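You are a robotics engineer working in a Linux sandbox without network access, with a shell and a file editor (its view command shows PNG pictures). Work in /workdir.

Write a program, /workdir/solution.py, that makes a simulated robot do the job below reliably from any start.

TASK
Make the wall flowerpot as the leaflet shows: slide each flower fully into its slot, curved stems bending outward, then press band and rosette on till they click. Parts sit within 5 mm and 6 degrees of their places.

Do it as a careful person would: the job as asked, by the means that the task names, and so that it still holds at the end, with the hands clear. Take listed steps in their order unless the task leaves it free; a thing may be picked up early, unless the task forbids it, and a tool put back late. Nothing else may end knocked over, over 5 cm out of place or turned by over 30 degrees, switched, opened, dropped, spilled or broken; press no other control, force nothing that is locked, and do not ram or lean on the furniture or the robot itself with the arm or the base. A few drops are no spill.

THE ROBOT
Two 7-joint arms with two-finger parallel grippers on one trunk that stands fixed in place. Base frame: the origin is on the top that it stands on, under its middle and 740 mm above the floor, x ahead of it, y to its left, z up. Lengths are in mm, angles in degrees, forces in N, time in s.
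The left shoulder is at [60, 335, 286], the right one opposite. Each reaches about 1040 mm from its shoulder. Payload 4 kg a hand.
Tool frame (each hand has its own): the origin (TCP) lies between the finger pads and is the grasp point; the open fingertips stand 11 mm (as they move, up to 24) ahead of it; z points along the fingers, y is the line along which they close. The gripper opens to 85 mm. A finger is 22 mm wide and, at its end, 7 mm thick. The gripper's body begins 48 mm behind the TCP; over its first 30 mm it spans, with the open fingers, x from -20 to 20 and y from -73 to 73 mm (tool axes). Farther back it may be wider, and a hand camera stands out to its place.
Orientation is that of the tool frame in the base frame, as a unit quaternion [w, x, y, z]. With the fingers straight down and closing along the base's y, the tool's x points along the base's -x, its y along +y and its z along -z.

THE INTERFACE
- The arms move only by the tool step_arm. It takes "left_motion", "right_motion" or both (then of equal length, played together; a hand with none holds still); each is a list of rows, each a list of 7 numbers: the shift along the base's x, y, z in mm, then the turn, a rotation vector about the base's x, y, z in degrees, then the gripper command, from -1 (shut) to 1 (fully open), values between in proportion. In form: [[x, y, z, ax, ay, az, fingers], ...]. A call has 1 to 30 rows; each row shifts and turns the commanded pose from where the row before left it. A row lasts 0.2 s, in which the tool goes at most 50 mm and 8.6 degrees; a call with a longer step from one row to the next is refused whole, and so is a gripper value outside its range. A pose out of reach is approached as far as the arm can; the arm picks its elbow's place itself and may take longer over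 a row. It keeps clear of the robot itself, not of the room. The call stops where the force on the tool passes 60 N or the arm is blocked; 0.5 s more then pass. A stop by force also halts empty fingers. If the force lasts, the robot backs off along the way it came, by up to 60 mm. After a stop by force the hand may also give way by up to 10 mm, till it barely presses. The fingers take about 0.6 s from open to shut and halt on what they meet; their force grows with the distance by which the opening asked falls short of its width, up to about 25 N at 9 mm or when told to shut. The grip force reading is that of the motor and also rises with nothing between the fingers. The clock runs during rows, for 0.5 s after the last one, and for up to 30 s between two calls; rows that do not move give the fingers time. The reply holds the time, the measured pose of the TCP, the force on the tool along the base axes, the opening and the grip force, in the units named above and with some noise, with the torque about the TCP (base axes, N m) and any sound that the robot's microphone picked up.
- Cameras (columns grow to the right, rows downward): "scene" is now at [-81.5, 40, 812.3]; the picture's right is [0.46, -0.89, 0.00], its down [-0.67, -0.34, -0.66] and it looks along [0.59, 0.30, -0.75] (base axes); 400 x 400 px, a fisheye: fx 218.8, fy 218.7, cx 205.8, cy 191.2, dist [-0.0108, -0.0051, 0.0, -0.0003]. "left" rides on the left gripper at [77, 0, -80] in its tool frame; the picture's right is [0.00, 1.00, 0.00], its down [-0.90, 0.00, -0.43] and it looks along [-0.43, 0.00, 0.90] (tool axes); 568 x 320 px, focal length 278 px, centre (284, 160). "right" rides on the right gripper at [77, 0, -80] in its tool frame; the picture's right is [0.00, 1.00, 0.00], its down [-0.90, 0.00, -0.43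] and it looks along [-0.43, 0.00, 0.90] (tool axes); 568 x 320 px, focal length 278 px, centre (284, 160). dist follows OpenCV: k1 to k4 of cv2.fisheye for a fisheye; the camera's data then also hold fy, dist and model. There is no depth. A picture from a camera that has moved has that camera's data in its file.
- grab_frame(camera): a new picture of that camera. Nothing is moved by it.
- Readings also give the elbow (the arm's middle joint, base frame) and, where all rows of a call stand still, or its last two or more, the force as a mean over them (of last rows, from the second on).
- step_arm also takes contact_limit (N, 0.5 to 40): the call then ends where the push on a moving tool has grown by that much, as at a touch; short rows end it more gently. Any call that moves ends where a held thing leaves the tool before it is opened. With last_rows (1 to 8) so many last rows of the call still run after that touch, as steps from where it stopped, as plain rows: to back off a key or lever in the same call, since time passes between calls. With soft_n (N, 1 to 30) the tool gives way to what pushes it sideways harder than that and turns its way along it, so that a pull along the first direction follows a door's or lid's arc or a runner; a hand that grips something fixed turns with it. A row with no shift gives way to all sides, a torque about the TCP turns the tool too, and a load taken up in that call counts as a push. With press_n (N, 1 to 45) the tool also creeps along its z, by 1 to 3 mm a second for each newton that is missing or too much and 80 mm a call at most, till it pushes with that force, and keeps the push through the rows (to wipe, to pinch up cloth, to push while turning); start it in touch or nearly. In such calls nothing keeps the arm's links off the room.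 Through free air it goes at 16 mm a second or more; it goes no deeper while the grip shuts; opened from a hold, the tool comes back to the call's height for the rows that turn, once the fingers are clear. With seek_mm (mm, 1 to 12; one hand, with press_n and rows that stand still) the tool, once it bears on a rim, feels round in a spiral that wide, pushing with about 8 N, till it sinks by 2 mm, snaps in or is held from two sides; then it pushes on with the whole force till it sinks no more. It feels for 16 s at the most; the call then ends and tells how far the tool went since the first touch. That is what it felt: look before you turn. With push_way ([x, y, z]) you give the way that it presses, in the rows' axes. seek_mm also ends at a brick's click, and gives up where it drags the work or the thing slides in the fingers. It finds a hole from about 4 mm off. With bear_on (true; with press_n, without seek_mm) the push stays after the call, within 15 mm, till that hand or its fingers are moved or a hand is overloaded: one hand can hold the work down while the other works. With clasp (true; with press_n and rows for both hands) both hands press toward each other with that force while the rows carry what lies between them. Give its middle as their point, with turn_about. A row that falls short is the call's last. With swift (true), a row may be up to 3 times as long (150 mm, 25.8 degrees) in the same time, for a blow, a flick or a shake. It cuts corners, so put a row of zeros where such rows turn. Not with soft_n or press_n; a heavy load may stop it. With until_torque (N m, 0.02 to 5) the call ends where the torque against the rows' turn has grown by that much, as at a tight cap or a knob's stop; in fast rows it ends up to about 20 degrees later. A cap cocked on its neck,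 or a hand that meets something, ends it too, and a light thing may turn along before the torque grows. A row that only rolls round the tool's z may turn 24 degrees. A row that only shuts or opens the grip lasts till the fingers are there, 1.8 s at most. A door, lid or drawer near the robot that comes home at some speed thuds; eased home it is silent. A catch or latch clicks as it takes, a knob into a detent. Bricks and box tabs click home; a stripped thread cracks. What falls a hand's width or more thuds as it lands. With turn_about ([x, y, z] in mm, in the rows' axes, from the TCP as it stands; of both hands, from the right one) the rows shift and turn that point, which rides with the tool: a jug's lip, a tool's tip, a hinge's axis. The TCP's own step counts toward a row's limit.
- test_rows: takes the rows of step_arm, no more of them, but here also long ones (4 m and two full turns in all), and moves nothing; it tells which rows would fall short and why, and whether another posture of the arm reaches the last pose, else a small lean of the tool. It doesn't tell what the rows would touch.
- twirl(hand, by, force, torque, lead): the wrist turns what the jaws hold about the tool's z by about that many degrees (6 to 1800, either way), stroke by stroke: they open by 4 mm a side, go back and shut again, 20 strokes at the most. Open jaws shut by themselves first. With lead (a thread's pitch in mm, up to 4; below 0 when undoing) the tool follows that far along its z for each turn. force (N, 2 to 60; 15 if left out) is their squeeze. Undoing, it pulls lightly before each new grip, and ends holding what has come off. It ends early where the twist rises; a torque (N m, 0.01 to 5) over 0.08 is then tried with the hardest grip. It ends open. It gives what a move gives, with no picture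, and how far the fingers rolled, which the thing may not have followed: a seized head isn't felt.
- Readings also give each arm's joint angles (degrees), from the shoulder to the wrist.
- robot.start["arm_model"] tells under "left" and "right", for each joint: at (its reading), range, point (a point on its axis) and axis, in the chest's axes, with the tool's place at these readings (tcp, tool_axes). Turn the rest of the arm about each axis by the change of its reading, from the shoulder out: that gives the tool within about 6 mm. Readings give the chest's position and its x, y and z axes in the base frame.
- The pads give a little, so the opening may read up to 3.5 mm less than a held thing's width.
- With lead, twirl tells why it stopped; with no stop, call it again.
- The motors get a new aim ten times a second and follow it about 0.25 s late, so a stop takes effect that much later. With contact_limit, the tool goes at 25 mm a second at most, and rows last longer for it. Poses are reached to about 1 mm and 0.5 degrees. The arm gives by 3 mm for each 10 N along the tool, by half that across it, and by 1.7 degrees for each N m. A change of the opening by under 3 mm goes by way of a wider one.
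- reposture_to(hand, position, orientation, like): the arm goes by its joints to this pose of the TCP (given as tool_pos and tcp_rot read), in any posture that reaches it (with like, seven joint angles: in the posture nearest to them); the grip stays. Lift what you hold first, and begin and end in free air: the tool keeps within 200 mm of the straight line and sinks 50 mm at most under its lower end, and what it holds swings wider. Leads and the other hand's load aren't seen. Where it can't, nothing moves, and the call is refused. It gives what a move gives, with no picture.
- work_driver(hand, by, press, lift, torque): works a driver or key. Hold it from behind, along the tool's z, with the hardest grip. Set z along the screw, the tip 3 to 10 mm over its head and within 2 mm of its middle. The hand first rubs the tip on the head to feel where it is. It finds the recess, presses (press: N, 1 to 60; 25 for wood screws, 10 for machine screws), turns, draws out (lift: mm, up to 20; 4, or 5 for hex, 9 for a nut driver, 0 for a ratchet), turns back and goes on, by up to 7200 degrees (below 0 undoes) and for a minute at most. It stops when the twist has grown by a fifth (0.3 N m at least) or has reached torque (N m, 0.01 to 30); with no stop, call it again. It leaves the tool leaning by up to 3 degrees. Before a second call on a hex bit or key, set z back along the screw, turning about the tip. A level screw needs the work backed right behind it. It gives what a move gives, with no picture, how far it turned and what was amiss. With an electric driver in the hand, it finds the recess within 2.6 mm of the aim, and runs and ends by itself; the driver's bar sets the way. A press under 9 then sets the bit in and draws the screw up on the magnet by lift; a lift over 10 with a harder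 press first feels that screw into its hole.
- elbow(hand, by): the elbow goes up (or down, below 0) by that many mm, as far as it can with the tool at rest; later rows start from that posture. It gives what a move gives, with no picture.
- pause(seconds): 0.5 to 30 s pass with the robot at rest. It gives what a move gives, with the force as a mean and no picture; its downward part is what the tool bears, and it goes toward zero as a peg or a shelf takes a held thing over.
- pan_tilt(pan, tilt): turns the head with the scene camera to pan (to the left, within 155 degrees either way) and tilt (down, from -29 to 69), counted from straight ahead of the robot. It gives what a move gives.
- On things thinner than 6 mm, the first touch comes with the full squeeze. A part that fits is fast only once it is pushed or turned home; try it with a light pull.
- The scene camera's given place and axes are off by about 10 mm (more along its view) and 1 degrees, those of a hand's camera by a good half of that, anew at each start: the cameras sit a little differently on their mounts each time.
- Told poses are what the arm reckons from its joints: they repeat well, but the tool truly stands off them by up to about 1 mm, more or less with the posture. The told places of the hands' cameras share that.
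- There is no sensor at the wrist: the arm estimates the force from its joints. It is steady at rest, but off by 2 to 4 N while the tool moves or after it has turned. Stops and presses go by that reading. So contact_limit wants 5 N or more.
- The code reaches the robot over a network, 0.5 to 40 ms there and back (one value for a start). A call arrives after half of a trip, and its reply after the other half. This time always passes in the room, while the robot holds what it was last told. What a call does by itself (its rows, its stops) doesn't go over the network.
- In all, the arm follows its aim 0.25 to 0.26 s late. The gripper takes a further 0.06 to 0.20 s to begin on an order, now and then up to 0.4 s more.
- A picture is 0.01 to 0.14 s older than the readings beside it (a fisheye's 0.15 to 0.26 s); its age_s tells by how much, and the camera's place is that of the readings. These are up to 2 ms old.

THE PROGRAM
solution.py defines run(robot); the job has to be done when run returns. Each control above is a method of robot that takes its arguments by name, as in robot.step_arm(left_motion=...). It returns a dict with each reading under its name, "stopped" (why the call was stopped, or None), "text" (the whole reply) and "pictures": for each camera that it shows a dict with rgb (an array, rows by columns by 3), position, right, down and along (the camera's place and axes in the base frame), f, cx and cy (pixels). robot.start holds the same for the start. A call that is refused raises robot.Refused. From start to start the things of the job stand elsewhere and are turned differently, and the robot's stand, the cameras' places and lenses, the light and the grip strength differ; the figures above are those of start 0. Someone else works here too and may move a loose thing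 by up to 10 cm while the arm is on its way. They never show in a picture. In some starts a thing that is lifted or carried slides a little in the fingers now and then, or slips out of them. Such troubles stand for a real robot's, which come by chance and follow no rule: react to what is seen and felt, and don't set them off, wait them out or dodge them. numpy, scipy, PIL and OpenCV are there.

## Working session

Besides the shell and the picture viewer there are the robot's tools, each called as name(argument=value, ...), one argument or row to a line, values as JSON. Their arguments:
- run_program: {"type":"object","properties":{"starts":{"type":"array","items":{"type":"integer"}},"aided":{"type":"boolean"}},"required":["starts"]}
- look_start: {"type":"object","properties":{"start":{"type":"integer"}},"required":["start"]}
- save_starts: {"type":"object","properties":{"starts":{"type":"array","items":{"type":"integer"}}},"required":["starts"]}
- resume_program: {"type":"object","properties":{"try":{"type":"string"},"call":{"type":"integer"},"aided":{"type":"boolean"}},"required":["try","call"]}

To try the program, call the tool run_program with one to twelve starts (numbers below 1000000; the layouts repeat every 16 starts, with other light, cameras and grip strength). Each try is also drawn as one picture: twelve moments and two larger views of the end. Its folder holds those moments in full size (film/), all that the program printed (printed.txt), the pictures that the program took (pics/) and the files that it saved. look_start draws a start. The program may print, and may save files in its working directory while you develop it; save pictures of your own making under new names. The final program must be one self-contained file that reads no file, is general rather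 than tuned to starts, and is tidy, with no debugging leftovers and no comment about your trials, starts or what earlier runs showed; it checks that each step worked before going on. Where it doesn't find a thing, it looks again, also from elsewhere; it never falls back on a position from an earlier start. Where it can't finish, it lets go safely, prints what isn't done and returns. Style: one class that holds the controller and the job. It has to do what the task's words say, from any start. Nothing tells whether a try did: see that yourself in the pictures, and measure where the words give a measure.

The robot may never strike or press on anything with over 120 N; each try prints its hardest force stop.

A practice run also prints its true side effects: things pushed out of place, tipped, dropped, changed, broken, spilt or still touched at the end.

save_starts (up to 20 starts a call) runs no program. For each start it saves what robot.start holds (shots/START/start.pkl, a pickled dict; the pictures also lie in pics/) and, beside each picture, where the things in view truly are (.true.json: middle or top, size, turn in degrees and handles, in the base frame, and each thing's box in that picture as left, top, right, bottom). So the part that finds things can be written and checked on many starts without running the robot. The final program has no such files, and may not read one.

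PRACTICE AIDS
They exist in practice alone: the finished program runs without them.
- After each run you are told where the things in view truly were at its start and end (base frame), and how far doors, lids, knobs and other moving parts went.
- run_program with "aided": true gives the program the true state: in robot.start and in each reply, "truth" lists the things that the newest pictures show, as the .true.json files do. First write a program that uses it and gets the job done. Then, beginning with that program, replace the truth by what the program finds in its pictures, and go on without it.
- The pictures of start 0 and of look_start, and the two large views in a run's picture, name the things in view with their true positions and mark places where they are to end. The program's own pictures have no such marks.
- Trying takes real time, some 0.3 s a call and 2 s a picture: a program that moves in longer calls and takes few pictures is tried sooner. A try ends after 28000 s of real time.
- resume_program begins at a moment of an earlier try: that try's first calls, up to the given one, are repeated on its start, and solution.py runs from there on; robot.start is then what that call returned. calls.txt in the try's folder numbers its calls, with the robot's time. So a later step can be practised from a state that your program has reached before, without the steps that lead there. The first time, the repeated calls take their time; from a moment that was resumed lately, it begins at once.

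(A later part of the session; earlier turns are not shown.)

```bash
cd /workdir && cat src/e_job.py
```

```text
# ---------------------------------------------------------------- the job

ORDER = list(PARTS)
SURVEYS = ({"left": (160, 480, 800), "right": (-480, -160, 160)}, {"left": (0, 320, 640), "right": (-640, -320, 0)})
MOST_STEPS = 80


class Florist:
    """Drives the robot through the leaflet's steps, looking before and after each of them.

    A step that goes wrong raises InterruptedError: the hands let go, and the job is planned anew from
    what is seen then. LookupError means that a part, or a way to go on, can't be found.
    """

    def __init__(self, robot):
        self.robot, self.state = robot, robot.start
        self.stance = {hand: stance_of(*self.tool(hand)) for hand in SIDE}
        self.fingers = dict.fromkeys(SIDE, 1.0)
        self.mounts = {hand: np.zeros(6) for hand in SIDE}
        self.table = self.site = self.load = None
        self.poses, self.clicked, self.entered, self.doubtful = {}, {}, set(), set()
        self.misses, self.straightened = dict.fromkeys(PARTS, 0), dict.fromkeys(SLOTS, 0)
        self.snapped = self.reviewed = False

    # ------------------------------------------------------------ moving

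    def tool(self, hand):
        w, x, y, z = self.state[hand + "_tcp_rot"]
        return np.array(self.state[hand + "_tool_pos"], float), Rotation.from_quat([x, y, z, w]).as_matrix()

    def command(self, hand, stance, control, /, **arguments):
        """Makes a call that takes a hand to a stance; tells whether it ran to its end."""
        self.state = control(**arguments)
        self.snapped |= any(sound in self.state.get("heard", "") for sound in ("snap", "click"))
        elsewhere = self.state["stopped"] or "press_n" in arguments
        self.stance[hand] = stance_of(*self.tool(hand)) if elsewhere else np.array(stance)
        if self.load and self.load["hand"] == hand:
            self.poses[self.load["name"]] = compose(self.stance[hand][:3], self.load["in_hand"])
        return not self.state["stopped"]

    def swing(self, hand, stance):
        """Goes to a stance by the joints, in the planned posture; later plans avoid one that can't be reached."""
        x, y, z, w = Rotation.from_matrix(tool_axes(stance)).as_quat().tolist()
        try:
            self.command(hand, stance, self.robot.reposture_to, hand=hand, position=position(stance).tolist(),
                         orientation=[w, x, y, z], like=np.clip(posture(hand, stance)[0], -174, 174).tolist())
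        except self.robot.Refused:
            if near(self.stance[hand], stance, 150, 60):
                self.move(hand, stance)
        if np.linalg.norm(self.tool(hand)[0] - position(stance)) > 6:
            if self.table and "held thing" not in (self.state["stopped"] or ""):
                self.table["barred"][hand].append(stance)
            self.stance[hand] = stance_of(*self.tool(hand))
            raise InterruptedError(f"the {hand} hand did not get to its place")

    def move(self, hand, stance, step=30, **options):
        """Goes straight to a stance."""
        shift = position(stance) - position(self.stance[hand])
        turn = Rotation.from_matrix(tool_axes(stance) @ tool_axes(self.stance[hand]).T).as_rotvec(degrees=True)
        count = min(30, int(max(np.linalg.norm(shift) / step, np.linalg.norm(turn) / 5)) + 1)
        rows = [[*(shift / count).tolist(), *(turn / count).tolist(), self.fingers[hand]]] * count
        return self.command(hand, stance, self.robot.step_arm, **{hand + "_motion": rows}, **options)

    def stay(self, hand, rows=1, **options):
        self.command(hand, self.stance[hand], self.robot.step_arm,
                     **{hand + "_motion": [[0] * 6 + [self.fingers[hand]]] * rows}, **options)

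    def set_fingers(self, hand, opening):
        order = float(np.clip(opening / 42.5 - 1, -1, 1))
        if order != self.fingers[hand]:
            self.fingers[hand] = order
            self.stay(hand)

    def lift(self, hand, height, step=30):
        """Goes straight up to a height, also if the move is cut short as the fingers come off something."""
        for _ in range(4):
            if self.stance[hand][3] < height - 2:
                self.move(hand, raised(self.stance[hand], height - self.stance[hand][3]), step)

    def rise(self, hand):
        """Takes a hand that is low up above all parts."""
        if self.stance[hand][3] < 80:
            self.lift(hand, self.stance[hand][3] + HOVER)

    def lower(self, hand, height):
        """Goes straight down; tells whether the hand got near that height before it met something."""
        for _ in range(2):
            if self.stance[hand][3] > height + 6:
                self.move(hand, raised(self.stance[hand], height - self.stance[hand][3]), contact_limit=8)
        return self.stance[hand][3] <= height + 6

    def is_resting(self, hand):
        return np.allclose(self.stance[hand], rest(hand))

    def retire(self, hand):
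        self.rise(hand)
        if not self.is_resting(hand):
            self.swing(hand, rest(hand))

    def hands(self):
        """Both hands, the one that is out at work first."""
        return sorted(SIDE, key=self.is_resting)

    # ------------------------------------------------------------ what is where

    def offset(self, name):
        """A flower's tip along and across its slot from where it belongs, and its turn."""
        return relative(in_lane(self.poses["pot"], name, SEATED), self.poses[name])

    def error(self, name):
        """How far a flower's tip or its middle is from its place."""
        along, across, turn = self.offset(name)
        return np.hypot(max(along, 0), max(abs(across), abs(across + 120 * np.radians(turn))))

    def is_lined_up(self, name):
        """Whether a flower lies in its lane. One that overlaps the pot and wasn't slid in lies on top of it."""
        along, across, turn = self.offset(name)
        mouth = mouth_radius(name, 6) - SEATED
        return (-8 if name in self.entered else mouth) < along < mouth + 25 and abs(across) < 10 and abs(turn) < 7

    def level(self, name):
        """The height at which a part lies."""
        on_pot = name in ON_PEGS and depth_in(placed(POT_OUTLINE, self.poses["pot"]), self.poses[name][None])[0] > 0
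        return PLATE if on_pot else 0

    def riders(self):
        """The parts that stick in the pot or sit on it."""
        return [name for name in SLOTS if self.is_lined_up(name)
                and SEATED + self.offset(name)[0] < mouth_radius(name, 0) - 5] + list(self.clicked)

    def record(self, name, pose):
        """Takes note of where a part lies; what rides on the pot goes with it."""
        if name == "pot":
            for rider in self.riders():
                self.poses[rider] = compose(pose, relative(self.poses["pot"], self.poses[rider]))
            self.reviewed &= near(pose, self.poses["pot"], 4, 2)
        self.poses[name] = pose

    # ------------------------------------------------------------ seeing

    def shoot(self, hand):
        other = OTHER_HAND[hand]
        own_links = arm_balls(hand, self.stance[hand])[-LINK_BALLS // 2:]
        return {"hand": hand, "picture": self.robot.grab_frame(camera=hand)["pictures"][hand],
                "tool": self.tool(hand), "opening": self.state[hand + "_opening"],
                "robot": np.vstack([COLUMN_BALLS, own_links, arm_balls(other, self.stance[other])])}

    def look(self, hand):
        return make_view(self.shoot(hand), self.mounts[hand])

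    def look_from(self, hand, stance):
        self.swing(hand, stance)
        self.set_fingers(hand, 85)
        return self.look(hand)

    def sight(self, view, name):
        """Fits a part near where it is believed to be; tells whether it is there."""
        if name == "pot":
            covers = [solid(other, self.poses[other], PLATE) for other in self.clicked]
        else:
            covers = [solid("pot", self.poses["pot"])] if name in SLOTS else []
        fit = follow(hiding(view, covers), name, self.poses[name], self.level(name))
        if is_sound(fit):
            self.record(name, fit["pose"])
        return is_sound(fit)

    def notice(self, view, wanted):
        """Takes note of loose parts that have moved; tells whether the wanted one is in view."""
        found = False
        for name, fit in detect(view, ORDER).items():
            if name == wanted and fit["seen"] > 0.7 and fit["score"] > LEAST_SCORE.get(name, 0.65):
                self.record(name, fit["pose"])
                found = True
            elif (fit["seen"] > 0.9 and fit["score"] > 0.85 and name not in self.riders()
                  and 12 < np.hypot(*(fit["pose"] - self.poses[name])[:2]) < 200):
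                self.record(name, fit["pose"])
        return found

    def inspect(self, hand, name, towards, height):
        """Looks at a part from above, from the posture nearest to a stance; tells whether it was seen."""
        middle = placed([PARTS[name]["body"].mean(0)], self.poses[name])[0]
        stances = viewpoints(middle, towards[2] + np.arange(0, 360, 20), (15, 0, 30, -15), height)
        stances = stances[attainable(self.table, hand, stances)]
        if not len(stances):
            return False
        self.retire(OTHER_HAND[hand])
        turn = np.abs(posture(hand, stances)[0][:, 6] - posture(hand, towards)[0][6])
        view = self.look_from(hand, stances[(turn + 2 * np.abs(stances[:, 4] - 15)).argmin()])
        seen = self.sight(view, name)
        if self.notice(view, None if seen else name):
            self.sight(view, name)
            return True
        return seen

    def find(self, hand, name, towards):
        """Finds a part again: where it was, then from higher up and other sides, then all over the table."""
        looks = ((hand, 0, 260), (hand, 90, 380), (OTHER_HAND[hand], 0, 320), (hand, -90, 320))
        if not (any(self.inspect(looker, name, towards + (0, 0, turn, 0, 0), height) for looker, turn, height in looks)
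                or any(self.notice(make_view(shot, self.mounts[shot["hand"]]), name)
                       for stops in SURVEYS for shot in self.scan(stops))):
            raise LookupError(f"the {name} is nowhere to be seen")
        self.doubtful.discard(name)

    def scan(self, stops, hands=SIDE):
        """Yields pictures from high up that together cover the table."""
        for hand in hands:
            self.retire(OTHER_HAND[hand])
            self.set_fingers(hand, 85)
            yield from self.tour(hand, [np.array([370, y, 180, 420, 5.0]) for y in stops[hand]])

    def tour(self, hand, stances):
        """Yields a picture from each of the stances that the hand gets to."""
        for stance in stances:
            with suppress(InterruptedError):
                self.swing(hand, stance)
                yield self.shoot(hand)

    def sightings(self, shots):
        views = [make_view(shot, self.mounts[shot["hand"]]) for shot in shots]
        return [(view, name, fit) for view in views for name, fit in detect(view, ORDER).items()
                if fit["seen"] > 0.6 and fit["score"] > LEAST_SCORE.get(name, 0.65)]

    def survey(self):
        """Calibrates both hand cameras, finds all parts and charts the table."""
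        high, close = [], []
        for hand in SIDE:
            high += self.scan(SURVEYS[0], [hand])
            close += self.tour(hand, ring_of_views(hand, self.sightings(high)))
        for _ in range(2):
            sightings = self.sightings(high + close)
            self.mounts = calibrate([s for s in sightings if s[1] != "rosette" and s[2]["score"] > 0.7], self.mounts)
        self.poses = best_poses(self.sightings(high + close))
        if len(self.poses) < len(PARTS):
            high += self.scan(SURVEYS[1])
            self.poses = best_poses(self.sightings(high + close))
        if len(self.poses) < len(PARTS):
            raise LookupError("not found: " + ", ".join(name for name in ORDER if name not in self.poses))
        self.table = chart_table([make_view(shot, self.mounts[shot["hand"]]) for shot in high], self.poses)

    def review(self):
        """Measures the pot and all that rides on it, as the mean of views from different sides."""
        pot, riders = self.poses["pot"], self.riders()
        pots, places = [], {name: [] for name in riders}
        for hand, turn in product(self.hands(), (0, 180, 90, -90)):
            if len(pots) >= 2 and all(places.values()):
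                break
            stances = viewpoints(in_lane(pot, "yellow aster", 160), pot[2] + turn + np.array([0, 20, -20]),
                                 (15, 0, 30), 330)
            stances = stances[attainable(self.table, hand, stances)]
            if len(stances):
                self.retire(OTHER_HAND[hand])
                view = self.look_from(hand, stances[0])
                if not self.sight(view, "pot"):
                    continue
                pots.append(self.poses["pot"])
                for name in riders:
                    if self.sight(view, name):
                        places[name].append(relative(self.poses["pot"], self.poses[name]))
        if pots:
            self.record("pot", mean_pose(pots))
        for name in filter(places.get, riders):
            self.poses[name] = compose(self.poses["pot"], mean_pose(places[name]))
        self.doubtful |= {name for name in riders if not places[name]} if pots else {"pot"}
        self.reviewed = bool(pots)

    # ------------------------------------------------------------ handling

    def holds(self, hand, grip):
        return abs(self.state[hand + "_opening"] - grip["width"]) < 4.5

    def take(self, hand, name, grip):
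        """From above the part, closes the fingers on it where it lies."""
        pose = self.poses[name]
        self.doubtful.add(name)
        self.swing(hand, raised(stance_at(pose, grip["stance"]), HOVER + self.level(name)))
        if not (self.sight(self.look(hand), name) and near(self.poses[name], pose, 15, 10, PERIOD.get(name, 360))):
            raise InterruptedError(f"the {name} is no longer where it was")
        stance = raised(stance_at(self.poses[name], grip["stance"]), self.level(name))
        self.set_fingers(hand, grip["opening"])
        self.move(hand, raised(stance, 26))
        self.load = {"hand": hand, "name": name, "grip": grip, "in_hand": relative(grip["stance"], (0, 0, 0))}
        self.move(hand, stance, contact_limit=8)
        if self.stance[hand][3] > stance[3] + 4:
            raise InterruptedError(f"the fingers came down on something at the {name}")
        self.set_fingers(hand, 0)
        self.check_load()

    def check_load(self):
        if not self.holds(self.load["hand"], self.load["grip"]):
            raise InterruptedError(f"the {self.load['name']} is not between the fingers")

    def release(self):
        hand, grip = self.load["hand"], self.load["grip"]
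        self.load = None
        self.set_fingers(hand, grip["opening"])
        self.rise(hand)
        self.set_fingers(hand, 85)

    def let_go(self):
        """Sets down what is still held, and takes both hands clear of the parts."""
        if self.load:
            self.misses[self.load["name"]] += 1
            if self.holds(self.load["hand"], self.load["grip"]):
                self.lower(self.load["hand"], self.load["grip"]["stance"][3] + 0.5)
            self.release()
        for hand in SIDE:
            self.rise(hand)
            self.set_fingers(hand, 85)
        for hand in SIDE:
            if not any(map(self.is_resting, SIDE)):
                with suppress(InterruptedError):
                    self.retire(hand)

    def carry(self, name, plan):
        """Picks a part up and takes it along the planned way; tells whether it still lay where that starts."""
        hand, planned = plan["hand"], self.poses[name]
        self.find(hand, name, plan["way"][0])
        if not near(self.poses[name], planned, 12, 8, PERIOD.get(name, 360)):
            return False
        self.retire(OTHER_HAND[hand])
        self.take(hand, name, plan["grip"])
        self.entered.discard(name)
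        self.go_along(hand, plan["way"])
        return True

    def go_along(self, hand, way):
        """Lifts the held part and takes it along a way."""
        self.lift(hand, way[0, 3], 12)
        self.check_load()
        for start, end in zip(way, way[1:]):
            count = int(np.ceil(max(np.hypot(*(end - start)[:2]) / 130, abs(wrap(end[2] - start[2])) / 45)))
            for stance in between(start, end, np.arange(1, count + 1) / max(count, 1)):
                self.swing(hand, stance)
                self.check_load()

    def take_back(self, plan, reason):
        self.go_along(plan["hand"], plan["way"][::-1])
        self.doubtful |= set(in_the_way(placed(PARTS[self.load["name"]]["body"], plan["goal"]), self.poses, 110))
        raise InterruptedError(reason)

    def put_down(self, name, plan):
        """Sets the held part down; if something lies under it, takes it back to where it came from."""
        hand = plan["hand"]
        if not self.lower(hand, plan["grip"]["stance"][3] + 0.5):
            self.take_back(plan, f"there is something under the {name}")
        self.release()
        self.find(hand, name, self.stance[hand])

    def hold_pot(self, hand, stance):
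        """Presses the pot down with the fingertips and keeps it so."""
        pose = self.poses["pot"]
        self.set_fingers(hand, 60)
        self.swing(hand, raised(stance, HOVER))
        if not (self.sight(self.look(hand), "pot") and near(self.poses["pot"], pose, 8, 5)):
            raise InterruptedError("the pot is no longer where it was")
        self.move(hand, raised(stance, 12))
        self.move(hand, raised(stance, -2), 2, contact_limit=6)
        self.stay(hand, 6, press_n=10, push_way=[0, 0, -1], bear_on=True)
        if abs(self.stance[hand][3] - stance[3]) > 5:
            raise InterruptedError("the fingertips do not rest on the pot")

    def watch_lane(self, name, plan):
        """Measures the pot and the flower in its lane, and checks that both are as the plan expects."""
        pot = self.poses["pot"]
        view = self.look_from(plan["hand"], plan["view"])
        if not (self.sight(view, "pot") and self.sight(view, name) and near(self.poses["pot"], pot, 10, 5)
                and self.is_lined_up(name)):
            raise InterruptedError(f"the {name} is not in line with its slot")

    def push(self, hand, name, grip, radius):
        """Grips a flower that lies in its lane, turns it into line and slides its tip to a radius."""
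        travel = SEATED + self.offset(name)[0] - radius
        self.take(hand, name, grip)
        self.entered.add(name)
        start = SEATED + self.offset(name)[0]
        in_line, goal = (raised(stance_at(in_lane(self.poses["pot"], name, r), grip["stance"]), 0.3)
                         for r in (start, start - travel))
        self.move(hand, in_line, 3)
        self.move(hand, goal, 3, contact_limit=9)
        self.release()

    def slide_in(self, name):
        """One hand holds the pot down while the other slides the flower along the table into its slot."""
        plan = self.planned(plan_slide, self.poses["pot"], name)
        if plan is None:
            raise LookupError(f"the hands can't get at the slot of the {name}")
        hand, holder = plan["hand"], OTHER_HAND[plan["hand"]]
        deepest = max(mouth_radius(name, 14) + 14 - plan["shank"]["at"], SEATED - OVERTRAVEL)
        self.reviewed = False
        self.doubtful |= {"pot", name}
        self.retire(holder)
        self.watch_lane(name, plan)
        self.hold_pot(holder, plan["hold"])
        self.watch_lane(name, plan)
        if SEATED + self.offset(name)[0] > deepest + 15:
            self.push(hand, name, plan["shank"], deepest)
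            self.watch_lane(name, plan)
        if self.offset(name)[0] > 2:
            self.push(hand, name, plan["neck"], SEATED - OVERTRAVEL)
            self.watch_lane(name, plan)
        self.retire(holder)
        self.doubtful -= {"pot", name}

    def straighten(self, name):
        """Sets a flower that is in its slot exactly in its place."""
        self.straightened[name] += 1
        ways = [way for way in self.planned(grips_for, name, self.poses) or [] if way[1]["at"] > 100]
        if ways:
            hand, grip, _ = ways[0]
            self.reviewed = False
            self.retire(OTHER_HAND[hand])
            self.set_fingers(hand, 85)
            self.push(hand, name, grip, SEATED)
            self.doubtful.discard(name)

    def aim_at_pegs(self, name, plan):
        """Looks at the held part and at the pot below it; gives the stance that puts it on its pegs."""
        hand, grip = plan["hand"], plan["grip"]["stance"]
        self.lift(hand, grip[3] + PLATE + HOVER)
        self.check_load()
        view, now = self.look(hand), stance_of(*self.tool(hand))
        fit = follow(view, name, self.poses[name], now[3] - grip[3])
        if not (is_sound(fit) and self.sight(hiding(view, [solid(name, fit["pose"], now[3] - grip[3])]), "pot")
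                and near(self.goal(name), plan["goal"], 20, 10)):
            self.take_back(plan, f"the {name} is not above its pegs")
        self.load["in_hand"] = relative(now, fit["pose"])
        goal = self.goal(name)
        goal[2] = fit["pose"][2] + wrap(goal[2] - fit["pose"][2], PERIOD.get(name, 360))
        return raised(stance_at(goal, np.r_[relative(fit["pose"], now), grip[3:]]), PLATE)

    def press_on(self, name, plan):
        """Sets the band or the rosette, held above the pot, on its pegs and presses till it clicks."""
        hand = plan["hand"]
        self.snapped = self.reviewed = False
        for _ in range(3):
            stance = self.aim_at_pegs(name, plan)
            self.move(hand, raised(stance, 14))
            self.move(hand, stance, 1, contact_limit=8)
            for force in (12, 30):
                if not self.snapped and (force < 20 or self.stance[hand][3] < stance[3] + 4):
                    self.stay(hand, 8, press_n=force, push_way=[0, 0, -1])
            if self.snapped or self.stance[hand][3] < stance[3] + 2:
                self.clicked[name] = self.snapped
                self.release()
                self.doubtful.discard(name)
                return
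        self.take_back(plan, f"the {name} does not go onto its pegs")

    # ------------------------------------------------------------ the steps

    def planned(self, planner, *arguments):
        """What a planner finds with the usual margins or, failing that, with narrower ones."""
        for leeway in (0, 5, 10):
            plan = planner(dict(self.table, leeway=leeway), *arguments)
            if plan is not None:
                return plan
        return None

    def goal(self, name):
        """Where a part is to be carried."""
        pot = self.poses["pot"] if self.is_in("pot") else self.site
        return lane_start(pot, name) if name in SLOTS else compose(pot, ON_PEGS.get(name, (0, 0, 0)))

    def is_in(self, name):
        if name == "pot":
            return near(self.poses["pot"], self.site, 8, 3) or bool(self.riders())
        return self.is_lined_up(name) and self.offset(name)[0] < 4 if name in SLOTS else name in self.clicked

    def is_crooked(self, name):
        """The bar drops as a flower is straightened again and again, and once the pressing has begun."""
        return self.straightened[name] < 4 and self.error(name) > min(2 + len(self.clicked) + 0.7 * self.straightened[name], 3.5)

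    def ways_to_take(self, name):
        """The grips for a part that leave the other parts alone, if there are any; after misses, others first."""
        ways = self.planned(grips_for, name, self.poses) or []
        ways = [way for way in ways if not way[2]] or ways
        skipped = self.misses[name] // 2 % max(len(ways), 1)
        return ways[skipped:] + ways[:skipped]

    def put_aside(self, name, keep_clear=()):
        """Moves a part to a spot that no step before its own needs, and from which a hand can bring it on."""
        pot = self.poses["pot"] if self.is_in("pot") else self.site
        reserved = [work_zone(pot, step) for step in ORDER[:ORDER.index(name)]] + list(keep_clear)
        plan = self.planned(plan_parking, name, self.poses, reserved, self.goal(name), self.ways_to_take(name))
        if plan is None:
            raise LookupError(f"there is no way to move the {name}")
        if self.carry(name, plan):
            self.put_down(name, plan)

    def bring(self, name):
        """Does the next thing that the step with this part needs."""
        loose = {other: self.poses[other] for other in ORDER[1:] if other != name and other not in self.riders()}
        blocking = in_the_way(work_zone(self.site if name == "pot" else self.poses["pot"], name), loose, 8)
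        if blocking and name not in ON_PEGS:
            return self.put_aside(blocking[0])
        if name in SLOTS and self.is_lined_up(name):
            return self.slide_in(name)
        ways = self.ways_to_take(name)
        for other in ways[0][2] if ways else ():
            if other in loose and any(not way[2] for way in self.ways_to_take(other)):
                return self.put_aside(other, [placed(ways[0][1]["footprint"], self.poses[name])])
        plan = self.planned(plan_carry, name, self.poses[name], self.goal(name), ways)
        if plan is None:
            return self.put_aside(name)
        if self.carry(name, plan):
            self.press_on(name, plan) if name in ON_PEGS else self.put_down(name, plan)

    def advance(self):
        """Does what is due next; tells whether there was anything left to do."""
        missing = [name for name in ORDER if not self.is_in(name)]
        crooked = [name for name in SLOTS if self.is_crooked(name)]
        if self.doubtful:
            hand = self.hands()[0]
            self.find(hand, min(self.doubtful, key=ORDER.index), self.stance[hand])
        elif missing and missing[0] not in ON_PEGS:
            self.bring(missing[0])
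        elif not self.reviewed:
            self.review()
        elif crooked:
            for name in crooked:
                self.straighten(name)
        elif missing:
            self.bring(missing[0])
        else:
            return False
        return True

    def work(self):
        for _ in range(MOST_STEPS):
            try:
                if not self.advance():
                    return
            except InterruptedError:
                self.let_go()

    def build(self):
        try:
            self.survey()
            self.site = self.planned(choose_site, self.poses)
            if self.site is None:
                raise LookupError("there is no room to build")
            self.work()
        except (LookupError, InterruptedError, self.robot.Refused) as trouble:
            print("Stopped:", trouble)
        self.let_go()
        for hand in self.hands():
            with suppress(InterruptedError):
                self.retire(hand)
        undone = [name for name in ORDER[1:] if self.site is None or not self.is_in(name)
                  or (self.error(name) > 5 if name in SLOTS else not self.clicked[name])]
        print("Not done: " + ", ".join(undone) if undone else "The flowerpot is finished.")


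def run(robot):
    Florist(robot).build()
```

```bash
cd /workdir && cat src/b_vision.py src/c_arms.py
```

```text
# ---------------------------------------------------------------- vision

LEAST_SCORE = {"band": 0.42, "rosette": 0.75}


def aimed(view, mount):
    """The view with the error of the camera's mount (shift, rotation vector) taken into account."""
    eye, axes = view["told"]
    return dict(view, eye=eye + axes @ mount[:3],
                axes=axes @ Rotation.from_rotvec(mount[3:], degrees=True).as_matrix())


def project(view, points):
    local = (points - view["eye"]) @ view["axes"]
    return local[..., :2] / np.maximum(local[..., 2:], 1) * view["f"] + view["centre"]


def unproject(view, pixels, height):
    """Where the rays through pixels meet a level plane."""
    rays = np.c_[(pixels - view["centre"]) / view["f"], np.ones(len(pixels))] @ view["axes"].T
    return view["eye"] + rays * ((height - view["eye"][2]) / np.minimum(rays[:, 2], -0.05))[:, None]


def label_at(view, pixels):
    rows, columns = view["label"].shape
    u, v = np.rint(pixels[..., 0]).astype(int), np.rint(pixels[..., 1]).astype(int)
    inside = (u >= 0) & (u < columns) & (v >= 0) & (v < rows)
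    return np.where(inside, view["label"][np.clip(v, 0, rows - 1), np.clip(u, 0, columns - 1)], HIDDEN)


def colour_labels(rgb, pixels_per_mm):
    """Names each pixel's colour, with the grey of the table as the neutral point."""
    log = np.log(rgb + 6)
    a, b, light = log[..., 0] - log[..., 1], log[..., 2] - log[..., 1], log[..., 1]
    grey = (np.abs(a - 0.02) < 0.13) & (np.abs(b + 0.08) < 0.11) & (light > 3.9)
    a0, b0, light0 = [np.median(c[grey]) for c in (a, b, light)] if grey.sum() > 3000 else (0.02, -0.08, 4.6)
    hue, saturation = np.degrees(np.arctan2(b - b0, a - a0)), np.hypot(a - a0, b - b0)

    def relief(operation, size):
        return cv2.morphologyEx(light, operation, np.ones((int(size * pixels_per_mm) | 1,) * 2, np.uint8))

    label = np.full(light.shape, OTHER, np.uint8)
    label[(saturation < 0.08) & (np.abs(light - light0 + 0.2) < 0.5)] = TABLE
    label[(relief(cv2.MORPH_BLACKHAT, 14) > 0.55) & (saturation < 0.7)] = BLACK
    label[(hue > -55) & (hue < -8) & (saturation > 0.13) & (saturation < 0.7) & (light < light0 - 0.2)] = BROWN
    label[(relief(cv2.MORPH_TOPHAT, 50) > 0.25) & (saturation < 0.3) & (light > light0 + 0.15)] = WHITE
    for colour, low, high, least in ((RED, -20, 9, 0.5), (PINK, 9, 40, 0.35), (YELLOW, -105, -69, 0.6),
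                                     (ORANGE, -69, -40, 0.75), (GREEN, -180, -120, 0.2)):
        label[(hue > low) & (hue <= high) & (saturation > least)] = colour
    return label


def fingertips(opening):
    """How far the fingertips stand ahead of the TCP."""
    return 24.2 - 13.2 * (opening / 85) ** 2.4


def hiding(view, solids):
    """The view with all that lies behind some convex solids (arrays of points) marked as hidden."""
    label = view["label"].copy()
    for points in solids:
        if ((points - view["eye"]) @ view["axes"][:, 2]).min() > 10:
            cv2.fillConvexPoly(label, cv2.convexHull(np.rint(project(view, points)).astype(np.int32)), HIDDEN)
    return dict(view, label=label)


def make_view(shot, mount):
    """A hand camera's picture with its geometry and colour labels; the robot itself is masked out."""
    picture, (tcp, tool), opening = shot["picture"], shot["tool"], shot["opening"]
    axes = Rotation.from_matrix(np.array([picture[k] for k in ("right", "down", "along")]).T).as_matrix()
    view = aimed({"hand": shot["hand"], "told": (np.array(picture["position"], float), axes), "f": picture["f"],
                  "centre": np.array([picture["cx"], picture["cy"]]) - 0.5,
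                  "rgb": cv2.GaussianBlur(picture["rgb"].astype(np.float32), (0, 0), 0.7)}, mount)
    view["label"] = colour_labels(view["rgb"], view["f"] * -axes[2, 2] / (view["eye"][2] - 20))
    inner, tip = opening / 2 - 1, fingertips(opening) + 1
    pad = [(x, y, z) for x in (-12, 12) for y, z in ((inner, tip), (inner + 9, tip), (inner, tip - 60),
                                                     (inner + 17, tip - 25), (inner + 24, tip - 60))]
    links = [(x, y, z) for x in (-20, 20) for y, z in ((inner + 4, tip - 42), (inner + 25, tip - 42), (5, -60), (70, -60))]
    fingers = [tcp + (np.array(corners) * (1, side, 1)) @ tool.T for corners in (pad, links) for side in (1, -1)]
    sphere = unit(lattice(*[(-1, -0.4, 0.4, 1)] * 3))
    return hiding(view, fingers + [ball[:3] + ball[3] * sphere for ball in shot["robot"]])


def agreement(view, name, poses, lift=0):
    """For each pose: how well the part's colours agree with the picture, and how much of it is in view."""
    part = PARTS[name]
    found = label_at(view, project(view, placed(part["spots"][:, :3] + (0, 0, lift), poses)))
    found = np.where((found == BROWN) & (part["spots"][:, 3] == BLACK), BLACK, found)
    seen = (found != HIDDEN) @ part["weight"]
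    hits = (found == part["spots"][:, 3]) @ part["weight"]
    around = label_at(view, project(view, placed(part["halo"][:, :3] + (0, 0, lift), poses)))
    spill = (around == part["halo"][:, 3]).sum(-1) / np.maximum((around != HIDDEN).sum(-1), 10)
    total = part["weight"].sum()
    return hits / (0.8 * seen + 0.2 * total) - 0.5 * spill, seen / total


def find_edges(view, name, pose, reach, lift=0):
    """Looks across the part's outline for its edges. Rows: pixel, model point, normal, height."""
    rim = PARTS[name]["rim"]
    points, normals = placed(rim[:, :2], pose), placed(rim[:, 2:4], (0, 0, pose[2]))
    facing = ((view["eye"][:2] - points) * normals).sum(1) > 0
    height = np.where(facing, rim[:, 4], rim[:, 5]) + lift
    usable = ~np.isnan(height)
    rim, points, normals, height = rim[usable], points[usable], normals[usable], height[usable]
    pixels = project(view, np.c_[points, height])
    across = (project(view, np.c_[points + normals[:, ::-1] * (-1, 1), height]) - pixels)[:, ::-1] * (1, -1)
    across /= np.maximum(np.linalg.norm(across, axis=1, keepdims=True), 1e-6)
    scale = ((project(view, np.c_[points + normals, height]) - pixels) * across).sum(1)
    across *= np.sign(scale)[:, None]
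    span = np.maximum(reach * np.abs(scale), 2.0)
    steps = np.arange(-np.ceil(min(span.max(), 40)) - 3, np.ceil(min(span.max(), 40)) + 3.1, 0.5)
    line = (pixels[:, None] + steps[:, None] * across[:, None]).astype(np.float32)
    profile = cv2.remap(view["rgb"], line[..., 0], line[..., 1], cv2.INTER_LINEAR, borderMode=cv2.BORDER_REPLICATE)
    slope = np.linalg.norm(np.roll(profile, -2, 1) - np.roll(profile, 2, 1), axis=2)
    found = label_at(view, line)
    found = np.where((found == BROWN) & (rim[:, 6:] == BLACK), BLACK, found)
    inner, outer = np.roll(found, 4, 1), np.roll(found, -4, 1)
    good = ((inner == rim[:, 6:]) & (outer != rim[:, 6:]) & (outer != HIDDEN) & (np.abs(steps) <= span[:, None])
            & (slope >= np.roll(slope, 1, 1)) & (slope > np.roll(slope, -1, 1)) & (slope > 10))
    best = (good * slope * np.exp(-(steps / span[:, None]) ** 2)).argmax(1)
    k = np.flatnonzero(good.any(1))
    before, peak, after = (slope[k, best[k] + d] for d in (-1, 0, 1))
    offset = steps[best[k]] + 0.25 * (before - after) / (before - 2 * peak + after)
    return np.c_[pixels[k] + offset[:, None] * across[k], rim[k, :4], height[k]]


def edge_errors(view, edges, pose):
    """Distance of each found edge from the model's, and its derivative by the pose."""
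    seen = unproject(view, edges[:, :2], edges[:, 6])[:, :2]
    points, normals = placed(edges[:, 2:4], pose), placed(edges[:, 4:6], (0, 0, pose[2]))
    turn = np.radians(edges[:, 2] * edges[:, 5] - edges[:, 3] * edges[:, 4])
    return ((seen - points) * normals).sum(1), np.c_[normals, turn]


def refine(view, name, pose, lift=0, reaches=(6, 3, 1.5, 1.5)):
    """Fits a part's outline to the picture, starting from a pose near the true one."""
    pose, spread = np.array(pose, float), np.inf
    for reach in reaches:
        edges = find_edges(view, name, pose, reach, lift)
        if len(edges) < 12:
            break
        for _ in range(3):
            errors, slopes = edge_errors(view, edges, pose)
            weighted = slopes.T / (1 + (errors / (0.3 * reach)) ** 2)
            inverse = np.linalg.inv(weighted @ slopes + np.diag([0.05, 0.05, 0.01]))
            pose += inverse @ weighted @ errors
        distance = np.linalg.norm(view["eye"] - (*compose(pose, (*PARTS[name]["anchor"], 0))[:2], lift))
        spread = np.sqrt(inverse[0, 0] + inverse[1, 1]) * distance / view["f"]
    score, seen = agreement(view, name, pose, lift)
    return {"pose": pose, "score": score, "seen": seen, "spread": spread, "edges": edges}


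def search(view, name, centre, headings, shifts, lift=0):
    """The best fit of a part whose main colour patch lies near a point."""
    anchor = (*-PARTS[name]["anchor"], 0)
    tried = lattice(centre[0] + shifts, centre[1] + shifts, headings)
    best = tried[agreement(view, name, compose(tried, anchor), lift)[0].argmax()]
    tried = best + lattice(np.arange(-3, 4, 1.5), np.arange(-3, 4, 1.5), np.arange(-3, 4, 1.5))
    scores = agreement(view, name, compose(tried, anchor), lift)[0]
    return refine(view, name, compose(tried[scores > scores.max() - 0.02].mean(0), anchor), lift)


def lies_on_table(view, contour):
    """Whether there is bare table around a colour patch, as there is not around those printed on the leaflet."""
    ring = np.zeros_like(view["label"])
    cv2.drawContours(ring, [contour], 0, 1, 25)
    cv2.drawContours(ring, [contour], 0, 0, cv2.FILLED)
    around = view["label"][ring > 0]
    return (around == TABLE).sum() > 0.15 * (around != HIDDEN).sum()


def detect(view, names):
    """Finds parts that lie on the table, by their main colour patch: {name: fit}."""
    fits = {}
    for colour in {PARTS[name]["colour"] for name in names}:
        mask = np.isin(view["label"], (YELLOW, ORANGE) if colour == YELLOW else colour).astype(np.uint8)
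        for contour in cv2.findContours(mask, cv2.RETR_EXTERNAL, cv2.CHAIN_APPROX_SIMPLE)[0]:
            if cv2.contourArea(contour) < 40 or not lies_on_table(view, contour):
                continue
            rivals = []
            for name in (n for n in names if PARTS[n]["colour"] == colour):
                outline = unproject(view, contour[:, 0].astype(float), PARTS[name]["top"])
                moments = cv2.moments(outline[:, :2].astype(np.float32))
                if 0.4 < moments["m00"] / PARTS[name]["area"] < 2.4:
                    centre = np.array([moments["m10"], moments["m01"]]) / moments["m00"]
                    headings = np.arange(0, 36 if name == "rosette" else 360, 4)
                    shifts = np.arange(-16, 17, 8) if name == "pot" else np.arange(-5, 6, 5)
                    rivals.append((search(view, name, centre, headings, shifts), name))
            if rivals:
                fit, name = max(rivals, key=lambda rival: rival[0]["score"])
                if fit["score"] > fits.get(name, {"score": 0.3})["score"]:
                    fits[name] = fit
    return fits


def best_poses(sightings):
    """For each part, its pose in the best of the sightings (view, name, fit)."""
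    ranked = sorted(sightings, key=lambda sighting: sighting[2]["score"] - 0.1 * sighting[2]["spread"])
    return {name: fit["pose"] for _, name, fit in ranked}


def calibrate(sightings, mounts):
    """Solves for the mount errors with which all sightings (view, name, fit) agree on where the parts lie."""
    poses, tracks = [], []
    for view, name, fit in sorted(sightings, key=lambda sighting: sighting[2]["spread"]):
        same = [k for k, (other, pose) in enumerate(poses) if other == name and near(pose, fit["pose"], 40, 8)]
        if not same:
            poses.append((name, fit["pose"]))
        scale = view["f"] / np.linalg.norm(view["eye"] - (*fit["pose"][:2], 0))
        tracks.append((view, fit["edges"], same[0] if same else len(poses) - 1, scale))

    def errors(unknowns):
        mount = dict(zip(mounts, unknowns[:12].reshape(2, 6)))
        return [scale * edge_errors(aimed(view, mount[view["hand"]]), edges, unknowns[12:].reshape(-1, 3)[k])[0]
                for view, edges, k, scale in tracks]

    unknowns = np.concatenate([*mounts.values(), *(pose for _, pose in poses)])
    for _ in range(2):
        unknowns = least_squares(lambda x: np.concatenate(errors(x) + [x[:12] * np.tile([0.3] * 3 + [3] * 3, 2)]),
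                                 unknowns, loss="soft_l1", f_scale=0.4, max_nfev=30, ftol=1e-5).x
        misfit = np.array([np.median(np.abs(e)) for e in errors(unknowns)])
        tracks = [track for track, m in zip(tracks, misfit) if m < 3 * np.median(misfit) + 0.2]
    return dict(zip(mounts, unknowns[:12].reshape(2, 6)))


def follow(view, name, pose, lift=0):
    """The best fit of a part that is expected within some 15 mm and 10 degrees of a pose."""
    centre = placed([PARTS[name]["anchor"]], pose)[0]
    fits = [refine(view, name, pose, lift),
            search(view, name, centre, pose[2] + np.arange(-12, 13, 3), np.arange(-16, 17, 4), lift)]
    return fits[1] if fits[1]["score"] > fits[0]["score"] + 0.04 else fits[0]


def is_sound(fit):
    return fit["score"] > 0.5 and fit["seen"] > 0.2 and fit["spread"] < 1.5


# ---------------------------------------------------------------- the arms
# A stance of a hand is (x, y, heading, z, lean) of its TCP. The fingers close across the heading,
# the camera sits behind them, and a positive lean tips the wrist toward the heading.

SIDE = {"left": 1, "right": -1}
OTHER_HAND = {"left": "right", "right": "left"}
UPPER_ARM, FOREARM, WRIST_TO_TCP = 420.8, 314.3, 309.5
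HAND_BALLS = np.array([(0, 0, 0, 20), (0, 40, -30, 22), (0, -40, -30, 22), (0, 48, -65, 26), (0, -48, -65, 26),
                       (0, 0, -70, 32), (80, 0, -88, 32), (45, 0, -115, 30), (0, 0, -120, 44), (0, 0, -180, 48),
                       (0, 0, -245, 52), (0, 0, -310, 55)], float)
LINK_BALLS = 14
COLUMNS = np.array([(60, 335, 50), (60, -335, 50), (0, 0, 55)], float)
KEEP_OUT = np.array([69, 69, 48])
COLUMN_BALLS = np.array([(x, y, z, radius) for x, y, radius in COLUMNS for z in range(20, 290, 40)])


def shoulder(hand):
    return np.array([60, 335 * SIDE[hand], 286.0])


def position(stances):
    return np.asarray(stances, float)[..., [0, 1, 3]]


def tool_axes(stances):
    heading, lean = np.radians(np.asarray(stances, float)[..., 2]), np.radians(np.asarray(stances, float)[..., 4])
    y = np.stack([-np.sin(heading), np.cos(heading), 0 * lean], -1)
    z = -np.stack([np.sin(lean) * np.cos(heading), np.sin(lean) * np.sin(heading), np.cos(lean)], -1)
    return np.stack([np.cross(y, z), y, z], -1)


def stance_of(tcp, axes):
    heading = np.arctan2(-axes[0, 1], axes[1, 1])
    lean = np.arctan2(-axes[:2, 2] @ (np.cos(heading), np.sin(heading)), -axes[2, 2])
    return np.array([tcp[0], tcp[1], np.degrees(heading), tcp[2], np.degrees(lean)])


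def stance_at(pose, local):
    """Stances given in the frame of a part, in the base frame; either argument may be an array."""
    pose, local = np.asarray(pose, float), np.asarray(local, float)
    place = placed(local.reshape(-1, 5)[:, :2], pose).reshape(pose.shape[:-1] + local.shape[:-1] + (2,))
    return np.stack(np.broadcast_arrays(place[..., 0], place[..., 1], wrap(pose[..., 2] + local[..., 2]),
                                        local[..., 3], local[..., 4]), -1)


def raised(stances, by):
    return stances + np.array([0, 0, 0, by, 0])


def turn_between(a, b, axis):
    return np.degrees(np.arctan2((np.cross(a, b) * axis).sum(-1), (a * b).sum(-1)))


def posture(hand, stances, leeway=0):
    """Joint angles that keep arm and tool in one plane, whether they are well in range, and the elbow's place."""
    axes = tool_axes(stances)
    wrist = position(stances) - WRIST_TO_TCP * axes[..., 2] - shoulder(hand)
    span = np.linalg.norm(wrist, axis=-1, keepdims=True)
    hinge = unit(np.cross(wrist, axes[..., 2]))
    cos = np.clip((UPPER_ARM ** 2 + span ** 2 - FOREARM ** 2) / (2 * UPPER_ARM * span), -1, 1)
    upper = (cos * wrist + np.sqrt(1 - cos ** 2) * np.cross(wrist, hinge)) / span
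    fore = unit(wrist - UPPER_ARM * upper)
    forward = np.sign((upper * wrist)[..., :2].sum(-1))
    azimuth = np.arctan2(forward * upper[..., 1], forward * upper[..., 0])
    level = np.stack([-np.sin(azimuth), np.cos(azimuth), 0 * azimuth], -1)
    side = SIDE[hand]
    joints = np.stack([-side * np.degrees(azimuth), forward * np.degrees(np.arccos(upper[..., 2])),
                       side * turn_between(level, hinge, upper), turn_between(upper, fore, hinge), 0 * azimuth,
                       turn_between(fore, axes[..., 2], hinge),
                       side * turn_between(hinge, -axes[..., 1], axes[..., 2])], -1)
    fine = ((span[..., 0] > 258 - leeway) & (span[..., 0] < 715 + leeway)
            & (np.hypot(wrist[..., 0], wrist[..., 1]) > 230 - 2 * leeway)
            & (np.abs(joints[..., [0, 5, 6]]) - leeway / 3 < (150, 112, 165)).all(-1))
    return joints, fine, shoulder(hand) + UPPER_ARM * upper


def arm_balls(hand, stances):
    """Balls (centre, radius) that cover the hand, and then the forearm and the upper arm."""
    in_hand = position(stances)[..., None, :] + HAND_BALLS[:, :3] @ np.swapaxes(tool_axes(stances), -1, -2)
    elbow = posture(hand, stances)[2][..., None, :]
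    share = np.linspace(0, 1, LINK_BALLS // 2)[:, None]
    centres = np.concatenate([in_hand, elbow + share * (in_hand[..., -1:, :] - elbow),
                              elbow + share * (shoulder(hand) - elbow)], -2)
    radii = np.r_[HAND_BALLS[:, 3], np.full(LINK_BALLS, 56)]
    return np.concatenate([centres, np.broadcast_to(radii[:, None], centres.shape[:-1] + (1,))], -1)


def gap_between(balls, others):
    apart = np.linalg.norm(balls[..., :, None, :3] - others[..., None, :, :3], axis=-1)
    return (apart - balls[..., :, None, 3] - others[..., None, :, 3]).min((-1, -2))


def rest(hand):
    """Where a hand waits, off to its own side."""
    return np.array([290, 690 * SIDE[hand], 180 + 57 * SIDE[hand], 300, 0.0])


def viewpoints(point, headings, leans, height=260):
    """Stances from which the camera, at a height above a point on the table, has it mid-picture."""
    heading, lean = lattice(headings, leans).T
    cos, sin = np.cos(np.radians(lean)), np.sin(np.radians(lean))
    ahead = 77 * cos - 80 * sin - height * np.tan(np.radians(25.5 - lean))
    return np.c_[point[0] + ahead * np.cos(np.radians(heading)), point[1] + ahead * np.sin(np.radians(heading)),
                 heading, height + 15 - 77 * sin - 80 * cos, lean]


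def ring_of_views(hand, sightings):
    """Stances that show one of the sighted parts from several sides, and so how the camera sits on its mount."""
    other, rings = arm_balls(OTHER_HAND[hand], rest(OTHER_HAND[hand])), []
    for _, name, fit in sightings:
        ring = viewpoints(placed([PARTS[name]["body"].mean(0)], fit["pose"])[0], np.arange(0, 360, 15), [15], 280)
        joints, fine, _ = posture(hand, ring)
        fine &= (ring[:, 0] > 150) & (gap_between(arm_balls(hand, ring), other) > 30)
        if name not in ON_PEGS and fine.sum() > 3:
            rings.append((fine.sum() + 2 * (name == "pot"), ring[fine][np.argsort(joints[fine, 6])]))
    if not rings:
        return []
    ring = max(rings, key=lambda entry: entry[0])[1]
    return ring[np.linspace(1, len(ring) - 2, 4).round().astype(int)]
```

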